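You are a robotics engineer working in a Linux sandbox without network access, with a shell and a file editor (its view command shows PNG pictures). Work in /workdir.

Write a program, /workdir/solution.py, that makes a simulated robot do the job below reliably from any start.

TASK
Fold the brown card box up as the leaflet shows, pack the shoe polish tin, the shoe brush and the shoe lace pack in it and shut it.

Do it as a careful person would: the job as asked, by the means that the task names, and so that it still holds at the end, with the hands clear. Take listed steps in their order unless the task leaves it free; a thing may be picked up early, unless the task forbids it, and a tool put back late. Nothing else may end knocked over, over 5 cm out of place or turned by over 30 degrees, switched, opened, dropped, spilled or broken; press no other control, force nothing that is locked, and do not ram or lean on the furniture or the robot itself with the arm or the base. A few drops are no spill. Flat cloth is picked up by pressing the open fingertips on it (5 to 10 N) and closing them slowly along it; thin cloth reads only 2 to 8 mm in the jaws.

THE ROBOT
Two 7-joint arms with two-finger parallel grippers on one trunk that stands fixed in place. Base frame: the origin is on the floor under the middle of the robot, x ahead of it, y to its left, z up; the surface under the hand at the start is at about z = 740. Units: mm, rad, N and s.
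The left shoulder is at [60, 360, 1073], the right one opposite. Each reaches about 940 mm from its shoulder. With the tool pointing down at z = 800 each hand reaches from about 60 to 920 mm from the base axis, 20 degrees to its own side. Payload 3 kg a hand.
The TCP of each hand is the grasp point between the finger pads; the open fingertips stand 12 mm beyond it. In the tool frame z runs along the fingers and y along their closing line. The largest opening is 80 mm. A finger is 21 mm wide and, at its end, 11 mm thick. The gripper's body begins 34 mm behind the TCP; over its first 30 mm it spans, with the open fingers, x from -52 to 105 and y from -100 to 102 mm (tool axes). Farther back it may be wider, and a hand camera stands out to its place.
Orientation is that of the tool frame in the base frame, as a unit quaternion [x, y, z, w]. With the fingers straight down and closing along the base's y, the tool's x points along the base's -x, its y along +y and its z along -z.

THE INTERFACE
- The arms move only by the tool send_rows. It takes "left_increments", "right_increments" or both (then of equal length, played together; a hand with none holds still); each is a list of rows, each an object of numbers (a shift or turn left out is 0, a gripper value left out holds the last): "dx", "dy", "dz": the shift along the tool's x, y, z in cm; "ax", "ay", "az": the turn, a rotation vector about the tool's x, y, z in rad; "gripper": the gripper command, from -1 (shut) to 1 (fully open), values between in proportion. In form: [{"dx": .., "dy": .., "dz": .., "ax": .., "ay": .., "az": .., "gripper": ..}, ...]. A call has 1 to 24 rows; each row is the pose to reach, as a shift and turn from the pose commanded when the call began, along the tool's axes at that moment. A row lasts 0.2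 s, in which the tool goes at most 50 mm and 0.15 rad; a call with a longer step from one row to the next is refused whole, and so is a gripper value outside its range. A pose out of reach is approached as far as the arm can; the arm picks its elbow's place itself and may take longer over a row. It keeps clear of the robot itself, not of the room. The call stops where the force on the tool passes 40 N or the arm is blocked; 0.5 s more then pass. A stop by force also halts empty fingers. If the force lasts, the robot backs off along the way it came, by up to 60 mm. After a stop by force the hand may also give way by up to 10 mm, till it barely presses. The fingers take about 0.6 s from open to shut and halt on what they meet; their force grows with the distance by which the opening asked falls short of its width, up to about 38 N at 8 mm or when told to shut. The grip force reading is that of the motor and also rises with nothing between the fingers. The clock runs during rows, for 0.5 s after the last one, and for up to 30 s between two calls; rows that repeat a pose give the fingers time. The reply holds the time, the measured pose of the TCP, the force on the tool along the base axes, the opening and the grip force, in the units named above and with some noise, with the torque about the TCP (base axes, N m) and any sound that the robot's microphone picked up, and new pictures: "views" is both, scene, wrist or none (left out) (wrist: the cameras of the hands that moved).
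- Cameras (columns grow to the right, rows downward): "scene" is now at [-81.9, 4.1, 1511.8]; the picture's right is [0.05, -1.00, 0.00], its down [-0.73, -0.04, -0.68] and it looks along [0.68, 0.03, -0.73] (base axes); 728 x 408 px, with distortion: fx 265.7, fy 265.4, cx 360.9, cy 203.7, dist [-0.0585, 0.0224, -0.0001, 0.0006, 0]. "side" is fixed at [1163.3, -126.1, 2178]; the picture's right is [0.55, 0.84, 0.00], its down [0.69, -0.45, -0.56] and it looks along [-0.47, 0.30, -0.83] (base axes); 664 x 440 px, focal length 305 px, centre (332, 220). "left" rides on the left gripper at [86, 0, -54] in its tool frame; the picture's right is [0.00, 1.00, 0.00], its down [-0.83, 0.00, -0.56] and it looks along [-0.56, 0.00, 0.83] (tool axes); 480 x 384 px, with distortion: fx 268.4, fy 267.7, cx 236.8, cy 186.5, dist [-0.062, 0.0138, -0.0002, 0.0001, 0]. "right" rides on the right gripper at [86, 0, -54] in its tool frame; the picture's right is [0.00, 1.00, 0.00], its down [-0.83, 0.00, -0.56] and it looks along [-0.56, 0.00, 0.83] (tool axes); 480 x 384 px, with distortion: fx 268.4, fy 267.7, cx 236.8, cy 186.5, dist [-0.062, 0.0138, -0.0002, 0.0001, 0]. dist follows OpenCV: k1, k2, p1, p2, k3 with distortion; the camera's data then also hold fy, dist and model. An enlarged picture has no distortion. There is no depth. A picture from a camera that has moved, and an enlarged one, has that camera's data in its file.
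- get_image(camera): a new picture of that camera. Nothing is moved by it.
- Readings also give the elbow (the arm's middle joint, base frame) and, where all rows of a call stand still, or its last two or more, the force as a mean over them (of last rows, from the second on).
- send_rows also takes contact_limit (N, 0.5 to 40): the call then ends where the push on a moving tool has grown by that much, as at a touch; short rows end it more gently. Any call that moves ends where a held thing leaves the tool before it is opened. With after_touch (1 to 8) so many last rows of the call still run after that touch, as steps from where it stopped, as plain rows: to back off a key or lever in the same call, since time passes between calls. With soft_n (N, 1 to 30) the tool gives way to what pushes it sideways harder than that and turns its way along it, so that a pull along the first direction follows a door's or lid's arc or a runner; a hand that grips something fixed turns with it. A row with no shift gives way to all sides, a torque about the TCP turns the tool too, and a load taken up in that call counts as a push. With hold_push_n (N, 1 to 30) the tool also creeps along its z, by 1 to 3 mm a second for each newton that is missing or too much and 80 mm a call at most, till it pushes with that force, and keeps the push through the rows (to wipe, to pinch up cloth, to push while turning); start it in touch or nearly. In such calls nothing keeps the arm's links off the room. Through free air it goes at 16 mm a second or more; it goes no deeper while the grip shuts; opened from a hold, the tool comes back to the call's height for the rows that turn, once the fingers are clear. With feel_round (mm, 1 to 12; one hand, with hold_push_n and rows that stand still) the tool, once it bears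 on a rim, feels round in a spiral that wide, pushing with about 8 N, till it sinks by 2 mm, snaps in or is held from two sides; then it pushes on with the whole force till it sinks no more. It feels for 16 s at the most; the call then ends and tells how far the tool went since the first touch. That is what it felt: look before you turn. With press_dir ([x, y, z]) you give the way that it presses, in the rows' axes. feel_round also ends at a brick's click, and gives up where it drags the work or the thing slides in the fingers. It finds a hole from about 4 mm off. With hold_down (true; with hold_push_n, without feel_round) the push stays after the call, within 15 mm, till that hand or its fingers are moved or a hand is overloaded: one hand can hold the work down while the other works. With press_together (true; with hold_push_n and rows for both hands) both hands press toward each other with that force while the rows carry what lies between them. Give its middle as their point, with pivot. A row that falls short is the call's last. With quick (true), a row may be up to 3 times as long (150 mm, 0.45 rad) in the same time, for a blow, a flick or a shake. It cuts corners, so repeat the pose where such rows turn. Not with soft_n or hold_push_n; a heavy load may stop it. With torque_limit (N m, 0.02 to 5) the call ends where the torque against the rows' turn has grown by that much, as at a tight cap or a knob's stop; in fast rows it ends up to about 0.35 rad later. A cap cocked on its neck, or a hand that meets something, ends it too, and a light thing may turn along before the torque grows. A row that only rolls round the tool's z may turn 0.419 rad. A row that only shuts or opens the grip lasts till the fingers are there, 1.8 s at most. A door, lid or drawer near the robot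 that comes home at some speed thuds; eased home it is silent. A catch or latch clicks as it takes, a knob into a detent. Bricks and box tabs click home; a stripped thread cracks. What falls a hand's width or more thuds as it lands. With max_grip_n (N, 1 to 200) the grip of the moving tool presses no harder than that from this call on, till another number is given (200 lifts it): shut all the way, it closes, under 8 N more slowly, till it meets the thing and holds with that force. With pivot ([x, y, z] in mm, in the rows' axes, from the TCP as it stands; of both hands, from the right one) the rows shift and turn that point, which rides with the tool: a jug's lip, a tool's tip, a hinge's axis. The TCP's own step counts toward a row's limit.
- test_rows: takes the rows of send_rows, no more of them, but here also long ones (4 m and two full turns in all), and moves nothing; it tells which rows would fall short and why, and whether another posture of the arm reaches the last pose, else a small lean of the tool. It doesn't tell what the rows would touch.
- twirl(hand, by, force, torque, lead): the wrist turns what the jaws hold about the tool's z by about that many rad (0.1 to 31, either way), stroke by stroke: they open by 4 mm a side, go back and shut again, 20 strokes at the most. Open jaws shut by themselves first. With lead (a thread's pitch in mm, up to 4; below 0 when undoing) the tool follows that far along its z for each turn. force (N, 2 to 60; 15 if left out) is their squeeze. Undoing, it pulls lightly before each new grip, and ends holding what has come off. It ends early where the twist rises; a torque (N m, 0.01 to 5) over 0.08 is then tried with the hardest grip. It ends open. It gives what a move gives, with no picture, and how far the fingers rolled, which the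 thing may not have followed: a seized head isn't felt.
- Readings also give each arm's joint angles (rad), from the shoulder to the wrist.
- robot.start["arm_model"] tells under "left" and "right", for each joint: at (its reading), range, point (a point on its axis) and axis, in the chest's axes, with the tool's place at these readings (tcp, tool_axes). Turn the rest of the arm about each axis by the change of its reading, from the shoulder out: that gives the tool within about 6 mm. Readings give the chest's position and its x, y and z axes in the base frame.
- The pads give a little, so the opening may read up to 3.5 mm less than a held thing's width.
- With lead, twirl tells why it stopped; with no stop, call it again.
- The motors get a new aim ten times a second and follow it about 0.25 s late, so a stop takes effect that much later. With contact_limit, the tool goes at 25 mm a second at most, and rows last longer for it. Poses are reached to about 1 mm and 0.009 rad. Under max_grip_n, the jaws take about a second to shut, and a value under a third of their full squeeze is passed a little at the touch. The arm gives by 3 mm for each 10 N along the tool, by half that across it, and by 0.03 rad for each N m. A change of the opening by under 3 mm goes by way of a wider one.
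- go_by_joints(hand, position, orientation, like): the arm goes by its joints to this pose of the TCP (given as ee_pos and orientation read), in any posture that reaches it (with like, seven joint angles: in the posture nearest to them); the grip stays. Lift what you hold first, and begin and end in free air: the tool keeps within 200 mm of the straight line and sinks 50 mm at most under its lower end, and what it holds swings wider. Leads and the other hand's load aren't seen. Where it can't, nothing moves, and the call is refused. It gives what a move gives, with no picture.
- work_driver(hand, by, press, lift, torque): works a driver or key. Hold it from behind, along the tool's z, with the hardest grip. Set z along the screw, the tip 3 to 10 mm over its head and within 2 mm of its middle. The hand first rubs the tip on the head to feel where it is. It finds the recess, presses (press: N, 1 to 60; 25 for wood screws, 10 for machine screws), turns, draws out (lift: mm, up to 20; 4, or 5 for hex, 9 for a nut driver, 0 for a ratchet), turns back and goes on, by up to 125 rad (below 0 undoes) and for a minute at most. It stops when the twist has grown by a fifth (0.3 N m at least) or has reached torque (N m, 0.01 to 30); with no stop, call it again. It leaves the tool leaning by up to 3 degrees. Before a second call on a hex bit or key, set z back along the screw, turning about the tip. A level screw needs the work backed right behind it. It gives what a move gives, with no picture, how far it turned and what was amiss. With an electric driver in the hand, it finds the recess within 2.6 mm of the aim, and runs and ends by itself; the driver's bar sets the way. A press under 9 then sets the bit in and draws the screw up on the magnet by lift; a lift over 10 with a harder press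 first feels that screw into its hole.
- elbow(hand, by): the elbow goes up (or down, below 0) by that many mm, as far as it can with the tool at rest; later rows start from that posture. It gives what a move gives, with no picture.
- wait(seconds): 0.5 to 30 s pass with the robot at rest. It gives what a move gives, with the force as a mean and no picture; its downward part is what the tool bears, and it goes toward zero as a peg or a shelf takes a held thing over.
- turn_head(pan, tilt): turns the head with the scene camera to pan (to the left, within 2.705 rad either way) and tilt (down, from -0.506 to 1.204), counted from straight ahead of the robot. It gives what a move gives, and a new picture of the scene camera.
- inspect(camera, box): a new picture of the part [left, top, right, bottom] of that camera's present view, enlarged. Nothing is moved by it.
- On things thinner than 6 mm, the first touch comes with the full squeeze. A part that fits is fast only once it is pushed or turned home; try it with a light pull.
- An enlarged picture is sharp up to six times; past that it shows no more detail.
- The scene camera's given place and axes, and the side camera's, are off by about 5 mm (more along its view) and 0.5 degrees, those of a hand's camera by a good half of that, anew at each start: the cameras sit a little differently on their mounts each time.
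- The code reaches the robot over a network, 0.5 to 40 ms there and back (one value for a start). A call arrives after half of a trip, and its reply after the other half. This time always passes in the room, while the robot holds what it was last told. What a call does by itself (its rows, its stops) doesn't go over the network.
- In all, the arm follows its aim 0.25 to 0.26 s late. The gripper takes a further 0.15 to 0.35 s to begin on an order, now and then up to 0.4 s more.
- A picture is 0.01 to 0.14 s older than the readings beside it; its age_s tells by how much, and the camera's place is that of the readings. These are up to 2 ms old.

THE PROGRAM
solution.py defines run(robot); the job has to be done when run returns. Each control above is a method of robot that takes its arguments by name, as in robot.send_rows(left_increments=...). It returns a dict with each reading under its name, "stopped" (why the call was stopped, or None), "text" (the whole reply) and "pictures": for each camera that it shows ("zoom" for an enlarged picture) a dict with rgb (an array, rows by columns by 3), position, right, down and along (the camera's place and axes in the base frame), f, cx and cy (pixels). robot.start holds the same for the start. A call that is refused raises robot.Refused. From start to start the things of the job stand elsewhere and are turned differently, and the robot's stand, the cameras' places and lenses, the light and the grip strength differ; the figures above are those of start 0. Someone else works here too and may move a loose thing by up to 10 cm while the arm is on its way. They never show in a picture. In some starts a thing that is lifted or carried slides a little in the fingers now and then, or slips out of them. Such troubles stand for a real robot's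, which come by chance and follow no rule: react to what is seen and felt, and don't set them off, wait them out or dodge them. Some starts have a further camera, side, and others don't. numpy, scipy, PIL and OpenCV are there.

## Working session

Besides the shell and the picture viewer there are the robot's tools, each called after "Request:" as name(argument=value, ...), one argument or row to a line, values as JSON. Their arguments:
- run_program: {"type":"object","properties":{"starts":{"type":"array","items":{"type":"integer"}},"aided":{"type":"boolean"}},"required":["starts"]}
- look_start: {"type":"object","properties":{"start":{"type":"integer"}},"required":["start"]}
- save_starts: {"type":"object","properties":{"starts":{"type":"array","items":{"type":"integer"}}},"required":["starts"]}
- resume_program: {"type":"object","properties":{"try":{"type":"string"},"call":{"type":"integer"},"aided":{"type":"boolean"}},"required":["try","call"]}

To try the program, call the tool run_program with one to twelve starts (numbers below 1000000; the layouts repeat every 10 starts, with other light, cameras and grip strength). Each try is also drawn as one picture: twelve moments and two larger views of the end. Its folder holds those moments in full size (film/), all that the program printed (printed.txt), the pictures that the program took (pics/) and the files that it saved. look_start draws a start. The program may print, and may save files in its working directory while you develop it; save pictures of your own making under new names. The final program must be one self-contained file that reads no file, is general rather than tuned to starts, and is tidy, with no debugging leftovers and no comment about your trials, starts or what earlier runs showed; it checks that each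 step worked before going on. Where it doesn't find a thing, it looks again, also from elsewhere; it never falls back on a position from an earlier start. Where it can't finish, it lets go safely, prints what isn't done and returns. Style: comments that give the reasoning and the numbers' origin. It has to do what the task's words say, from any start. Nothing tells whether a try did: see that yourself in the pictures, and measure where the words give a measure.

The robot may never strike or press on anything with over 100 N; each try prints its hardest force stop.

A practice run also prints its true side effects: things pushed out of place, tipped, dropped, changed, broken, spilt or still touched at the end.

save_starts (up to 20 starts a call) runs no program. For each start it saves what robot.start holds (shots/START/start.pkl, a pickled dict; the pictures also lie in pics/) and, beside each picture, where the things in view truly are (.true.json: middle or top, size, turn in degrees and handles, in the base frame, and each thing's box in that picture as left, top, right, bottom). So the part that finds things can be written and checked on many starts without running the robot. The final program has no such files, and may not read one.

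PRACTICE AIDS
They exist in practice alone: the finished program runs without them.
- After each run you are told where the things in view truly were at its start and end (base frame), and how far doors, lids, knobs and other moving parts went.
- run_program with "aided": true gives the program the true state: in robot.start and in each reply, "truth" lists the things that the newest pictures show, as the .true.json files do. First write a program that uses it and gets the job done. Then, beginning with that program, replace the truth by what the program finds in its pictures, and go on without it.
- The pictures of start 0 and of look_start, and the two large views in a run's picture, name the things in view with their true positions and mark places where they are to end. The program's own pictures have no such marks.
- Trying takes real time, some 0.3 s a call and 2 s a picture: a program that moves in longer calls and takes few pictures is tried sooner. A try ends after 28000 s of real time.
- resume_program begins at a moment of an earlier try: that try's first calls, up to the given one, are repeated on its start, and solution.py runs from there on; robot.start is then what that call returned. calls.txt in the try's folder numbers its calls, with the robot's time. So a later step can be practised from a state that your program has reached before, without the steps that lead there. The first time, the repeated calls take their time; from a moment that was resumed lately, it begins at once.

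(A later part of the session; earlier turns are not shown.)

```bash
cd /workdir; ls; ls dev dev/v1; wc -l dev/v1/*.py; cat dev/v1/a_motion.py
```

```text
__pycache__
dev
pics
runs
shots
solution.py
start0
dev:
base.py
chk.py
e1.py
kin.py
lg.py
m_steps_040.py
m_steps_043.py
mk.sh
mont.py
v1
vis.py
vt.py

dev/v1:
a_motion.py
b_blank.py
c_vision.py
m_steps.py
y_dev.py
z_run.py
  139 dev/v1/a_motion.py
   46 dev/v1/b_blank.py
  344 dev/v1/c_vision.py
  425 dev/v1/m_steps.py
   72 dev/v1/y_dev.py
   11 dev/v1/z_run.py
 1037 total
import numpy as np
import cv2
from collections import namedtuple
from scipy.spatial.transform import Rotation

SIDE = {'left': 1, 'right': -1}
OTHER = {'left': 'right', 'right': 'left'}
DOWN = np.diag([-1.0, 1.0, -1.0])
TIP = 12.0
CARD = 2.0

Pose = namedtuple('Pose', 'tip yaw lean gap')


class Failure(Exception):
    pass


def turn(vector):
    return Rotation.from_rotvec(np.asarray(vector, float)).as_matrix()


def sind(a):
    return np.sin(np.radians(a))


def cosd(a):
    return np.cos(np.radians(a))


def axes(pose):
    return turn(np.radians([pose.lean[1], -pose.lean[0], 0])) @ turn([0, 0, np.radians(pose.yaw)]) @ DOWN


def blend(a, b, t):
    gap = b.gap if a.gap is None or b.gap is None else a.gap + (b.gap - a.gap) * t
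    return Pose(a.tip + (b.tip - a.tip) * t, a.yaw + (b.yaw - a.yaw) * t, a.lean + (b.lean - a.lean) * t, gap)


def pose_from(hand, tip, frame, gap):
    z = frame[:, 2]
    slant = np.hypot(z[0], z[1])
    lean = np.degrees(np.arctan2(slant, -z[2])) * z[:2] / max(slant, 1e-9)
    flat = turn(np.radians([lean[1], -lean[0], 0])).T @ frame @ DOWN
    yaw = np.degrees(np.arctan2(flat[1, 0], flat[0, 0]))
    middle = -50.0 * SIDE[hand]
    return Pose(np.asarray(tip, float), (yaw - middle + 180) % 360 - 180 + middle, lean, gap)


class Arms:
    def __init__(self, robot):
        self.robot = robot
        self.reply = robot.start
        self.aim = {hand: self.measured(hand, self.gap(hand)) for hand in SIDE}

    def measured(self, hand, gap=None):
        frame = Rotation.from_quat(self.reply[hand + '_orientation']).as_matrix()
        return pose_from(hand, np.array(self.reply[hand + '_ee_pos']) + TIP * frame[:, 2], frame, gap)

    def gap(self, hand):
        return float(self.reply[hand + '_finger_gap'])

    def force(self, hand):
        return np.array(self.reply.get(hand + '_mean force', self.reply[hand + '_contact_force']), float)

    def rows(self, hand, poses):
        frame = axes(self.aim[hand])
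        origin = self.aim[hand].tip - TIP * frame[:, 2]
        rows = []
        for pose in poses:
            goal = axes(pose)
            shift = frame.T @ (pose.tip - TIP * goal[:, 2] - origin) / 10
            spin = Rotation.from_matrix(frame.T @ goal).as_rotvec()
            row = dict(zip(('dx', 'dy', 'dz', 'ax', 'ay', 'az'), map(float, np.r_[shift, spin])))
            if pose.gap is not None:
                row['gripper'] = float(np.clip(pose.gap / 40 - 1, -1, 1))
            rows.append(row)
        return rows

    def steps(self, a, b, step):
        spin = Rotation.from_matrix(axes(a).T @ axes(b)).magnitude()
        spin = max(spin, np.radians(np.hypot(abs(b.yaw - a.yaw), np.linalg.norm(b.lean - a.lean))))
        return int(max(1, np.ceil(np.linalg.norm(b.tip - a.tip) / step), np.ceil(spin / 0.135)))

    def move(self, step=40.0, **given):
        ways = {hand: given.pop(hand) for hand in SIDE if hand in given}
        ways = {hand: [way] if isinstance(way, Pose) else list(way) for hand, way in ways.items()}
        legs = max(len(way) for way in ways.values())
        paths = {hand: [] for hand in ways}
        at = {hand: self.aim[hand] for hand in ways}
        for leg in range(legs):
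            goal = {hand: way[min(leg, len(way) - 1)] for hand, way in ways.items()}
            count = max(self.steps(at[hand], goal[hand], step) for hand in ways)
            for hand in ways:
                paths[hand] += [blend(at[hand], goal[hand], (k + 1) / count) for k in range(count)]
            at = goal
        total = len(next(iter(paths.values())))
        for first in range(0, total, 24):
            part = {hand: path[first:first + 24] for hand, path in paths.items()}
            options = dict(given)
            if first + 24 < total:
                options.pop('views', None)
            self.reply = self.robot.send_rows(**{hand + '_increments': self.rows(hand, poses) for hand, poses in part.items()}, **options)
            if self.reply['stopped'] or 'out of reach' in self.reply['text']:
                for hand in SIDE if self.reply['stopped'] else part:
                    self.aim[hand] = self.measured(hand, self.aim[hand].gap)
                return False
            for hand, poses in part.items():
                gap = self.aim[hand].gap if poses[-1].gap is None else poses[-1].gap
                self.aim[hand] = poses[-1]._replace(gap=gap)
        return True

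    def grip(self, hand, gap, **options):
        pose = self.aim[hand]._replace(gap=gap)
        self.reply = self.robot.send_rows(**{hand + '_increments': self.rows(hand, [pose])}, **options)
        self.aim[hand] = pose
        return self.gap(hand)

    def raised(self, hand, by, gap=None):
        pose = self.aim[hand]
        return pose._replace(tip=pose.tip + [0, 0, by], gap=pose.gap if gap is None else gap)


class Box:
    def __init__(self, origin, yaw, angles=None):
        self.origin, self.yaw, self.angles = np.array(origin, float), float(yaw), angles or {}
        self.frame = turn([0, 0, np.radians(yaw)])

    def point(self, u, v, h=0.0):
        return self.origin + self.frame @ [u, v, h]

    def pose(self, u, v, h, yaw=0.0, lean=(0.0, 0.0), gap=None):
        return Pose(self.point(u, v, h), self.yaw + yaw, self.frame[:2, :2] @ np.array(lean, float), gap)

    def rolled(self, hand, pose, v, degrees):
        spin = turn(self.frame[:, 0] * np.radians(degrees))
        pivot = self.point(0, v, 0)
        return pose_from(hand, pivot + spin @ (pose.tip - pivot), spin @ axes(pose), pose.gap)
```

```bash
cd /workdir; cat dev/v1/b_blank.py dev/v1/c_vision.py
```

```text
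def mirrored(half):
    return half + [(u, -v) for u, v in reversed(half)]


def strip(u0, u1, v0, v1):
    return [(u0, v0), (u1, v0), (u1, v1), (u0, v1)]


def blank_panels():
    """name: (parent, a point of its crease, the crease's axis, outline), all on the flat blank"""
    panels = {
        'base': (None, None, None, strip(-49, 49, -81, 81)),
        'front': ('base', (-48.5, 0), (0, 1), mirrored([(-48.5, 79), (-100.5, 79), (-100.5, 10.5), (-93, 7.4), (-90, 0.1)])),
        'back': ('base', (48.5, 0), (0, -1), strip(48.5, 101, -79, 79)),
        'lid': ('back', (101, 0), (0, -1), strip(101, 196, -73, 73)),
        'tuck': ('lid', (196, 0), (0, -1), mirrored([(196, 69), (226, 69), (236, 64), (240, 55)])),
    }
    ear = [(51, 79), (51, 119), (55, 123), (83.5, 123), (98, 98), (99.5, 79)]
    wing = [(103, 73), (107, 86), (117, 98), (129, 108), (144, 117), (176, 117), (191, 73)]
    for side, s in SIDE.items():
        def add(name, parent, v, outline):
            panels[side + ' ' + name] = (parent, (0, v * s), (s, 0), [(a, b * s) for a, b in outline])
        add('front ear', 'front', 79, [(-u, v) for u, v in ear])
        add('back ear', 'back', 79, ear)
        add('outer', 'base', 81, strip(-49.5, 49.5, 81, 133))
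        add('top', side + ' outer', 133, strip(-47, 47, 133, 138))
        add('inner', side + ' top', 138, [(-46, 138), (46, 138), (43, 188.5), (8.5, 188.5), (8.5, 190), (-8.5, 190), (-8.5, 188.5), (-43, 188.5)])
        add('wing', 'lid', 73, wing)
    return panels


PANELS = blank_panels()


def folded(angles):
    """name: (turn, shift) that takes each panel's middle plane from the flat blank to its folded place"""
    placed = {'base': (np.eye(3), np.array([0, 0, CARD / 2]))}
    for name, (parent, point, axis, _) in PANELS.items():
        if parent:
            spin, shift = placed[parent]
            fold = turn(np.radians(angles.get(name, 0.0)) * np.array([*axis, 0.0]))
            point = np.array([*point, 0.0])
            placed[name] = (spin @ fold, shift + spin @ (point - fold @ point))
    return placed


TABLE = 740.0


def blocks(gap):
    """Boxes (low corner, high corner; tool axes, from the fingertips) that enclose a hand."""
    fingers = [((-13, s * gap / 2 - 2 * s, 2), (13, s * (gap / 2 + 14), -24)) for s in (1, -1)]
    roots = [((-13, s * gap / 2 - 2 * s, -20), (13, s * (gap / 2 + 28), -48)) for s in (1, -1)]
    return fingers + roots + [((-33, -106, -42), (33, 106, -115))]


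WRIST = [((-55, -20, -52), (108, 20, -100)), ((-55, -70, -110), (55, 95, -330))]


class View:
    """A picture of a hand's camera. mount is that camera's shift and turn from its given place."""

    def __init__(self, picture, hand, mount, poses):
        self.hand, self.mount = hand, mount
        self.given = np.array(picture['position'], float), np.column_stack([picture[k] for k in ('right', 'down', 'along')])
        self.focal = np.array([picture['f'], picture.get('fy', picture['f'])], float)
        self.centre = np.array([picture['cx'], picture['cy']], float)
        self.dist = np.array(picture.get('dist', np.zeros(5)), float)
        colour = np.log(cv2.GaussianBlur(np.float32(picture['rgb']), (0, 0), 0.7) + 6)
        self.warmth = colour[..., 0] - colour[..., 2]
        self.redness = colour[..., 0] - colour[..., 1]
        self.light = colour.mean(axis=2)
        self.free = np.ones(self.light.shape, np.uint8)
        for name, pose in poses.items():
            for low, high in blocks(pose.gap) + ([] if name == hand else WRIST):
                grid = np.stack(np.meshgrid(*np.linspace(low, high, 7).T), -1).reshape(-1, 3)
                seen = self.local(pose.tip + grid @ axes(pose).T)
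                seen = seen[seen[:, 2] > 0.4 * np.linalg.norm(seen, axis=1)]
                if len(seen) > 2:
                    cv2.fillConvexPoly(self.free, cv2.convexHull(np.int32(self.lens(seen))), 0)
        self.free = np.float32(cv2.erode(self.free, np.ones((7, 7), np.uint8), borderValue=0))
        self.warmth -= self.of_table(self.warmth)
        self.redness -= self.of_table(self.redness)
        self.light -= self.of_table(self.light)

    @property
    def position(self):
        return self.given[0] + self.given[1] @ self.mount[:3]

    @property
    def frame(self):
        return self.given[1] @ turn(np.radians(self.mount[3:]))

    def local(self, points):
        return (points - self.position) @ self.frame

    def lens(self, seen):
        flat = seen[..., :2] / np.maximum(seen[..., 2:], 1e-3)
        x, y = flat[..., 0], flat[..., 1]
        r2 = np.minimum(x * x + y * y, 2.0)
        k1, k2, p1, p2, k3 = self.dist
        skew = np.stack([2 * p1 * x * y + p2 * (r2 + 2 * x * x), p1 * (r2 + 2 * y * y) + 2 * p2 * x * y], -1)
        bent = flat * (1 + r2 * (k1 + r2 * (k2 + r2 * k3)))[..., None] + np.clip(skew, -0.01, 0.01)
        return np.clip(bent * self.focal + self.centre, -5000, 5000)

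    def pixels(self, points):
        return self.lens(self.local(points))

    @staticmethod
    def read(image, pixels):
        grid = np.float32(pixels).reshape(-1, pixels.shape[-2], 2)
        return cv2.remap(image, grid, None, cv2.INTER_LINEAR).reshape(pixels.shape[:-1])

    def of_table(self, image):
        """The table's value in one of the images: the table is the bluest thing in view."""
        pixels = self.pixels(ground(520, 880, -450, 450, 12, 0))
        seen = self.read(self.free, pixels) > 0.9
        if seen.sum() < 30:
            return float(np.median(image))
        warmth = self.read(self.warmth, pixels)[seen]
        return float(np.median(self.read(image, pixels)[seen][warmth < np.percentile(warmth, 8) + 0.12]))


def ground(x0, x1, y0, y1, step, height):
    x, y = np.meshgrid(np.arange(x0, x1, step), np.arange(y0, y1, step), indexing='ij')
    return np.stack([x, y, np.full(x.shape, TABLE + height)], -1)


def blank_samples():
    """The blank as a map of panel numbers (1 mm cells), and points round every panel with their outward normals."""
    cells = np.full((500, 500), -1, np.int16)
    rim = []
    for number, (_, _, _, outline) in enumerate(PANELS.values()):
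        outline = np.array(outline, float)
        cv2.fillPoly(cells, [np.int32(np.round((outline[:, ::-1] + 250) * 16))], number, shift=4)
        sense = np.sign(cv2.contourArea(np.float32(outline), oriented=True))
        for a, b in zip(outline, np.roll(outline, -1, axis=0)):
            length = np.linalg.norm(b - a)
            normal = sense * np.array([b[1] - a[1], a[0] - b[0]]) / length
            count = int(length // 4)
            rim += [(number, *(a + (b - a) * (k + 0.5) / count), 0, *normal, 0) for k in range(count if count > 1 else 0)]
    rim = np.array(rim)
    return cells, rim[:, 0].astype(int), rim[:, 1:4], rim[:, 4:]


CELLS, RIM_PANEL, RIM_POINT, RIM_NORMAL = blank_samples()


def placed(box):
    """Every panel's turn and shift in the base frame."""
    panels = folded(box.angles).values()
    return (np.array([box.frame @ spin for spin, _ in panels]), np.array([box.point(*shift) for _, shift in panels]))


def carried(panels, numbers, points):
    return np.einsum('nij,nj->ni', panels[0][numbers], points) + panels[1][numbers]


def first_hit(panels, eye, points):
    """For the rays from the eye through the points: how far the nearest panel lies, and which it is."""
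    rays = points - eye
    rays /= np.linalg.norm(rays, axis=1, keepdims=True)
    nearest, which = np.full(len(rays), np.inf), np.full(len(rays), -1)
    for number, (spin, shift) in enumerate(zip(*panels)):
        start, way = (eye - shift) @ spin, rays @ spin
        far = -start[2] / np.where(np.abs(way[:, 2]) < 1e-6, 1e-6, way[:, 2])
        cell = np.int32(np.clip(start[:2] + far[:, None] * way[:, :2] + 250.5, 0, 499))
        hit = (CELLS[cell[:, 0], cell[:, 1]] == number) & (far > 0) & (far < nearest)
        nearest[hit], which[hit] = far[hit], number
    return nearest, which


Edges = namedtuple('Edges', 'panel point pixel across outline')


def edges(view, box):
    """The edges of the card that the view should show; outline marks those with no card behind them."""
    panels, eye = placed(box), view.position
    spin = panels[0][RIM_PANEL]
    middle = carried(panels, RIM_PANEL, RIM_POINT)
    sight = middle - eye
    depth = np.linalg.norm(sight, axis=1)
    outward, face = np.einsum('nij,nj->ni', spin, RIM_NORMAL), spin[:, :, 2]
    along = np.cross(face, outward)
    away = np.cross(along, sight)
    away *= (np.sign(np.sum(away * outward, axis=1)) / np.maximum(np.linalg.norm(away, axis=1), 1e-6))[:, None]
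    # Of the two faces of the card, the one that sticks out farther in the picture makes the edge.
    point = RIM_POINT + np.outer(np.sign(np.sum(away * face, axis=1)), [0, 0, CARD / 2])
    edge = carried(panels, RIM_PANEL, point)
    pixel = view.pixels(edge)
    tangent, beyond = view.pixels(edge + along) - pixel, view.pixels(edge + away) - pixel
    size = np.linalg.norm(tangent, axis=1)
    across = tangent[:, ::-1] * [1, -1] / np.maximum(size, 1e-6)[:, None]
    across *= np.sign(np.sum(across * beyond, axis=1))[:, None]
    before, _ = first_hit(panels, eye, edge)
    behind, other = first_hit(panels, eye, edge + 3.5 * away)
    flush = (other >= 0) & (np.abs(behind - depth) < 8) & (np.abs(np.sum(panels[0][other][:, :, 2] * face, axis=1)) > 0.85)
    shown = (before > depth - 4) & (behind > depth - 8) & ~flush & (size * depth > 0.4 * view.focal[0])
    shown &= view.read(view.free, pixel) > 0.9
    return Edges(RIM_PANEL[shown], point[shown], pixel[shown], across[shown], other[shown] < 0)


def contrast(view, found, offsets):
    """How strong an edge the picture has at these offsets (pixels) across each expected edge; 1 is a plain one."""
    def profile(image, shift):
        middle = found.pixel[:, None] + (offsets + shift)[None, :, None] * found.across[:, None]
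        side = 1.5 * found.across[:, None, ::-1] * [1, -1]
        return sum(view.read(image, middle + k * side) for k in (-1, 0, 1)) / 3
    warm = (profile(view.warmth, -1) - profile(view.warmth, 1)) / 0.12
    shade = np.abs(profile(view.light, -1) - profile(view.light, 1)) / 0.08
    return np.where(found.outline[:, None], warm, shade) * (profile(view.free, 0) > 0.9)


def matched(view, found, reach):
    """The offset of the best edge near each expected one, and whether there is one."""
    offsets = np.arange(-reach, reach + 0.1, 0.5)
    strength = contrast(view, found, offsets)
    peak = (strength[:, 1:-1] >= strength[:, :-2]) & (strength[:, 1:-1] > strength[:, 2:])
    best = 1 + np.argmax(peak * np.minimum(strength[:, 1:-1], 3) * np.exp(-(offsets[1:-1] / reach) ** 2), axis=1)
    low, top, high = (strength[np.arange(len(best)), best + k] for k in (-1, 0, 1))
    offset = offsets[best] + 0.25 * np.clip((high - low) / np.maximum(2 * top - low - high, 1e-6), -1, 1)
    return offset, (top > 0.8) & (top >= low) & (top >= high)


def refine(views, box, hinges=(), mounts=(), reaches=(8, 5, 3, 2.5)):
    """Fits the box's place, these hinges' angles and these cameras' mounts to the edges in the views.
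    Gives the box and the share of its outline that the pictures confirm."""
    hinges = list(hinges)

    def build(values):
        for k, mount in enumerate(mounts):
            mount[:] = values[3 + len(hinges) + 6 * k:][:6]
        return Box([*values[:2], TABLE], values[2], {**box.angles, **dict(zip(hinges, values[3:]))})

    values = np.r_[box.origin[:2], box.yaw, [box.angles.get(name, 0.0) for name in hinges], np.ravel(mounts)]
    expected = np.r_[values[:3 + len(hinges)], np.zeros(6 * len(mounts))]
    # How far each value may be off: the cameras by 3 mm and 0.3 degrees (the robot's data).
    spread = np.r_[20, 20, 10, np.full(len(hinges), 4.0), np.tile([3, 3, 3, 0.3, 0.3, 0.3], len(mounts))]
    share = 0.0
    for reach in reaches:
        found = [edges(view, build(values)) for view in views]
        seen = [(view, part) for view, part in zip(views, found) if len(part.panel)]
        if not seen:
            break
        offset, good = map(np.concatenate, zip(*[matched(view, part, reach) for view, part in seen]))
        outline = np.concatenate([part.outline for _, part in seen])

        def moved(trial):
            panels = placed(build(trial))
            return np.concatenate([np.sum((view.pixels(carried(panels, part.panel, part.point)) - part.pixel) * part.across, axis=1)
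                                   for view, part in seen])
        slope = np.column_stack([moved(values + 0.05 * unit) / 0.05 for unit in np.eye(len(values))])
        change, miss = np.zeros(len(values)), offset
        for scale in (reach / 2, reach / 3, reach / 4, reach / 5):
            weight = good * np.where(outline, 1.0, 0.25) / (1 + (miss / scale) ** 2)
            change = np.linalg.solve(slope.T @ (weight[:, None] * slope) + np.diag(spread ** -2.0),
                                     slope.T @ (weight * offset) + (expected - values) / spread ** 2)
            miss = offset - slope @ change
        values = values + change
        share = np.sum(good & outline & (np.abs(miss) < 1.5)) / max(outline.sum(), 60)
    return build(values), share


def search(views, box, shift, swing):
    """The place within shift mm and swing degrees at which the box best covers the card colour in the views."""
    cells = np.argwhere(CELLS[::14, ::14] >= 0) * 14
    points = np.c_[cells - 250, np.zeros(len(cells))]
    points = carried(placed(Box(np.zeros(3), 0, box.angles)), CELLS[cells[:, 0], cells[:, 1]], points)
    # Card counts for a place, table against it, and what is hidden or out of view neither way.
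    votes = [cv2.GaussianBlur(view.free * np.clip((view.warmth - 0.42) / 0.1, -1.5, 1), (0, 0), 2) for view in views]
    for step, shift, swing in ((14, shift, swing), (4, 12, 6)):
        moves = np.arange(-(shift // step), shift // step + 1) * step
        moves = np.stack(np.meshgrid(moves, moves, [0]), -1).reshape(-1, 1, 3)
        trials = []
        for yaw in box.yaw + np.arange(-(2 * swing // step), 2 * swing // step + 1) * step / 2:
            cloud = box.origin + moves + points @ turn([0, 0, np.radians(yaw)]).T
            score = sum(view.read(vote, view.pixels(cloud)).mean(axis=1) for view, vote in zip(views, votes))
            score = score - 2e-4 * np.linalg.norm(moves[:, 0], axis=1)
            trials.append((score.max(), yaw, box.origin + moves[score.argmax(), 0]))
        _, yaw, origin = max(trials, key=lambda trial: trial[0])
        box = Box(origin, yaw, box.angles)
    return box


def panels_under(hinge):
    names = {hinge}
    for name, (parent, _, _, _) in PANELS.items():
        if parent in names:
            names.add(name)
    return [number for number, name in enumerate(PANELS) if name in names]


def swung(views, box, hinge, span):
    """The box with this hinge at the angle, within span degrees, whose edges the views bear out best."""
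    moving, middle = panels_under(hinge), box.angles.get(hinge, 0.0)
    trials = []
    for angle in np.arange(max(middle - span, -12), min(middle + span, 172), 3.0):
        trial = Box(box.origin, box.yaw, {**box.angles, hinge: angle})
        score = -0.03 * abs(angle - middle)
        for view in views:
            found = edges(view, trial)
            found = Edges(*(part[np.isin(found.panel, moving)] for part in found))
            if len(found.panel):
                score += np.sum(np.minimum(contrast(view, found, np.arange(-1.5, 1.6, 0.5)).max(axis=1), 2) - 1)
        trials.append((score, trial))
    return max(trials, key=lambda trial: trial[0])[1]


def locate(views, box, hinges=(), span=45):
    best = None
    for start in (lambda: box, lambda: search(views, box, 126, 28)):
        found, _ = refine(views, start(), reaches=(12, 8, 5))
        for hinge in hinges:
            found = swung(views, found, hinge, span)
        found, share = refine(views, found, hinges, reaches=(5, 3, 2.5))
        if best is None or share > best[1]:
            best = found, share
        if share > 0.8:
            break
    return best


def table_edge(views):
    """The table's near edge as (x at y = 0, slope), from views that look down on it from above the table."""
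    grid = ground(380, 640, -300, 300, 2, 0)
    points = []
    for view in views:
        pixels = view.pixels(grid)
        warmth = cv2.blur(view.read(view.warmth, pixels), (5, 1))
        plain = (np.abs(warmth) < 0.09) & (view.read(view.free, pixels) > 0.9)
        floor = (warmth > 0.12) & (warmth < 0.5) & (view.read(view.free, pixels) > 0.9)
        rise = (warmth[:-6] - warmth[6:]) * (floor[:-6] & plain[6:])
        steep = (warmth[2:-4] - warmth[4:-2]) * (rise > 0.1)
        points += [grid[row + 3, column, :2] for column, row in enumerate(steep.argmax(axis=0)) if steep[row, column] > 0]
    if len(points) < 40:
        return None
    x, y = np.array(points).T
    near = np.abs(x - np.median(x)) < 25
    for limit in (8, 4, 3):
        if near.sum() < 30:
            return None
        slope, offset = np.polyfit(y[near], x[near], 1)
        near = np.abs(x - offset - slope * y) < limit
    return offset, slope


Shape = namedtuple('Shape', 'length width height corner')
THINGS = {'lace pack': Shape(60, 30, 18, 1), 'brush': Shape(80, 26, 23, 8), 'tin': Shape(50, 50, 19, 25)}


def covered(view, box):
    """The pixels that the card takes up."""
    mask = np.zeros(view.free.shape, np.uint8)
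    for (_, _, _, outline), spin, shift in zip(PANELS.values(), *placed(box)):
        cv2.fillPoly(mask, [np.int32(view.pixels(np.c_[outline, np.zeros(len(outline))] @ spin.T + shift))], 1)
    return np.float32(cv2.dilate(mask, np.ones((7, 7), np.uint8)))


def spot(view, box, name):
    """Where this thing lies on the table, as (x, y, yaw of its length), or None."""
    shape = THINGS[name]
    grid = ground(470, 900, -560, 560, 1.25, shape.height / 2)
    pixels = view.pixels(grid)
    warmth, redness, light, free, card = (view.read(image, pixels) for image in
                                          (view.warmth, view.redness, view.light, view.free, covered(view, box)))
    red = cv2.morphologyEx(np.uint8(redness > 0.6), cv2.MORPH_CLOSE, np.ones((7, 7), np.uint8))
    mask = red if name == 'lace pack' else np.uint8((warmth > 0.4) | (light < -0.75)) & ~cv2.dilate(red, np.ones((7, 7), np.uint8))
    mask = cv2.morphologyEx(mask & (card < 0.5) & (free > 0.9), cv2.MORPH_OPEN, np.ones((3, 3), np.uint8))
    mask = cv2.morphologyEx(mask, cv2.MORPH_CLOSE, np.ones((3, 3), np.uint8))
    bearings = np.arange(0, 360, 5.0)
    ways = np.c_[cosd(bearings), sind(bearings)]
    turned = bearings - np.arange(0, 180)[:, None]
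    plan = ((shape.length / 2 - shape.corner) * np.abs(cosd(turned)) + (shape.width / 2 - shape.corner) * np.abs(sind(turned))
            + shape.corner)
    best, found = 3.0, None
    for blob in cv2.findContours(mask, cv2.RETR_EXTERNAL, cv2.CHAIN_APPROX_SIMPLE)[0]:
        if cv2.contourArea(blob) < max(400, 0.8 * cv2.contourArea(cv2.convexHull(blob))):
            continue
        # How far the blob reaches each way: its odd part is its place, its even part its plan plus its height seen aslant.
        reach = (grid[blob[:, 0, 1], blob[:, 0, 0], :2] @ ways.T).max(axis=0)
        middle = 2 * reach @ ways / len(ways)
        sight = np.r_[middle, grid[0, 0, 2]] - view.position
        reach -= ways @ middle + np.abs(ways @ sight[:2]) * shape.height / 2 / -sight[2]
        miss = reach - plan
        error = np.sqrt(miss.var(axis=1) + 0.3 * miss.mean(axis=1) ** 2)
        if error.min() < best:
            best, found = error.min(), np.r_[middle, error.argmin()]
    return found
```

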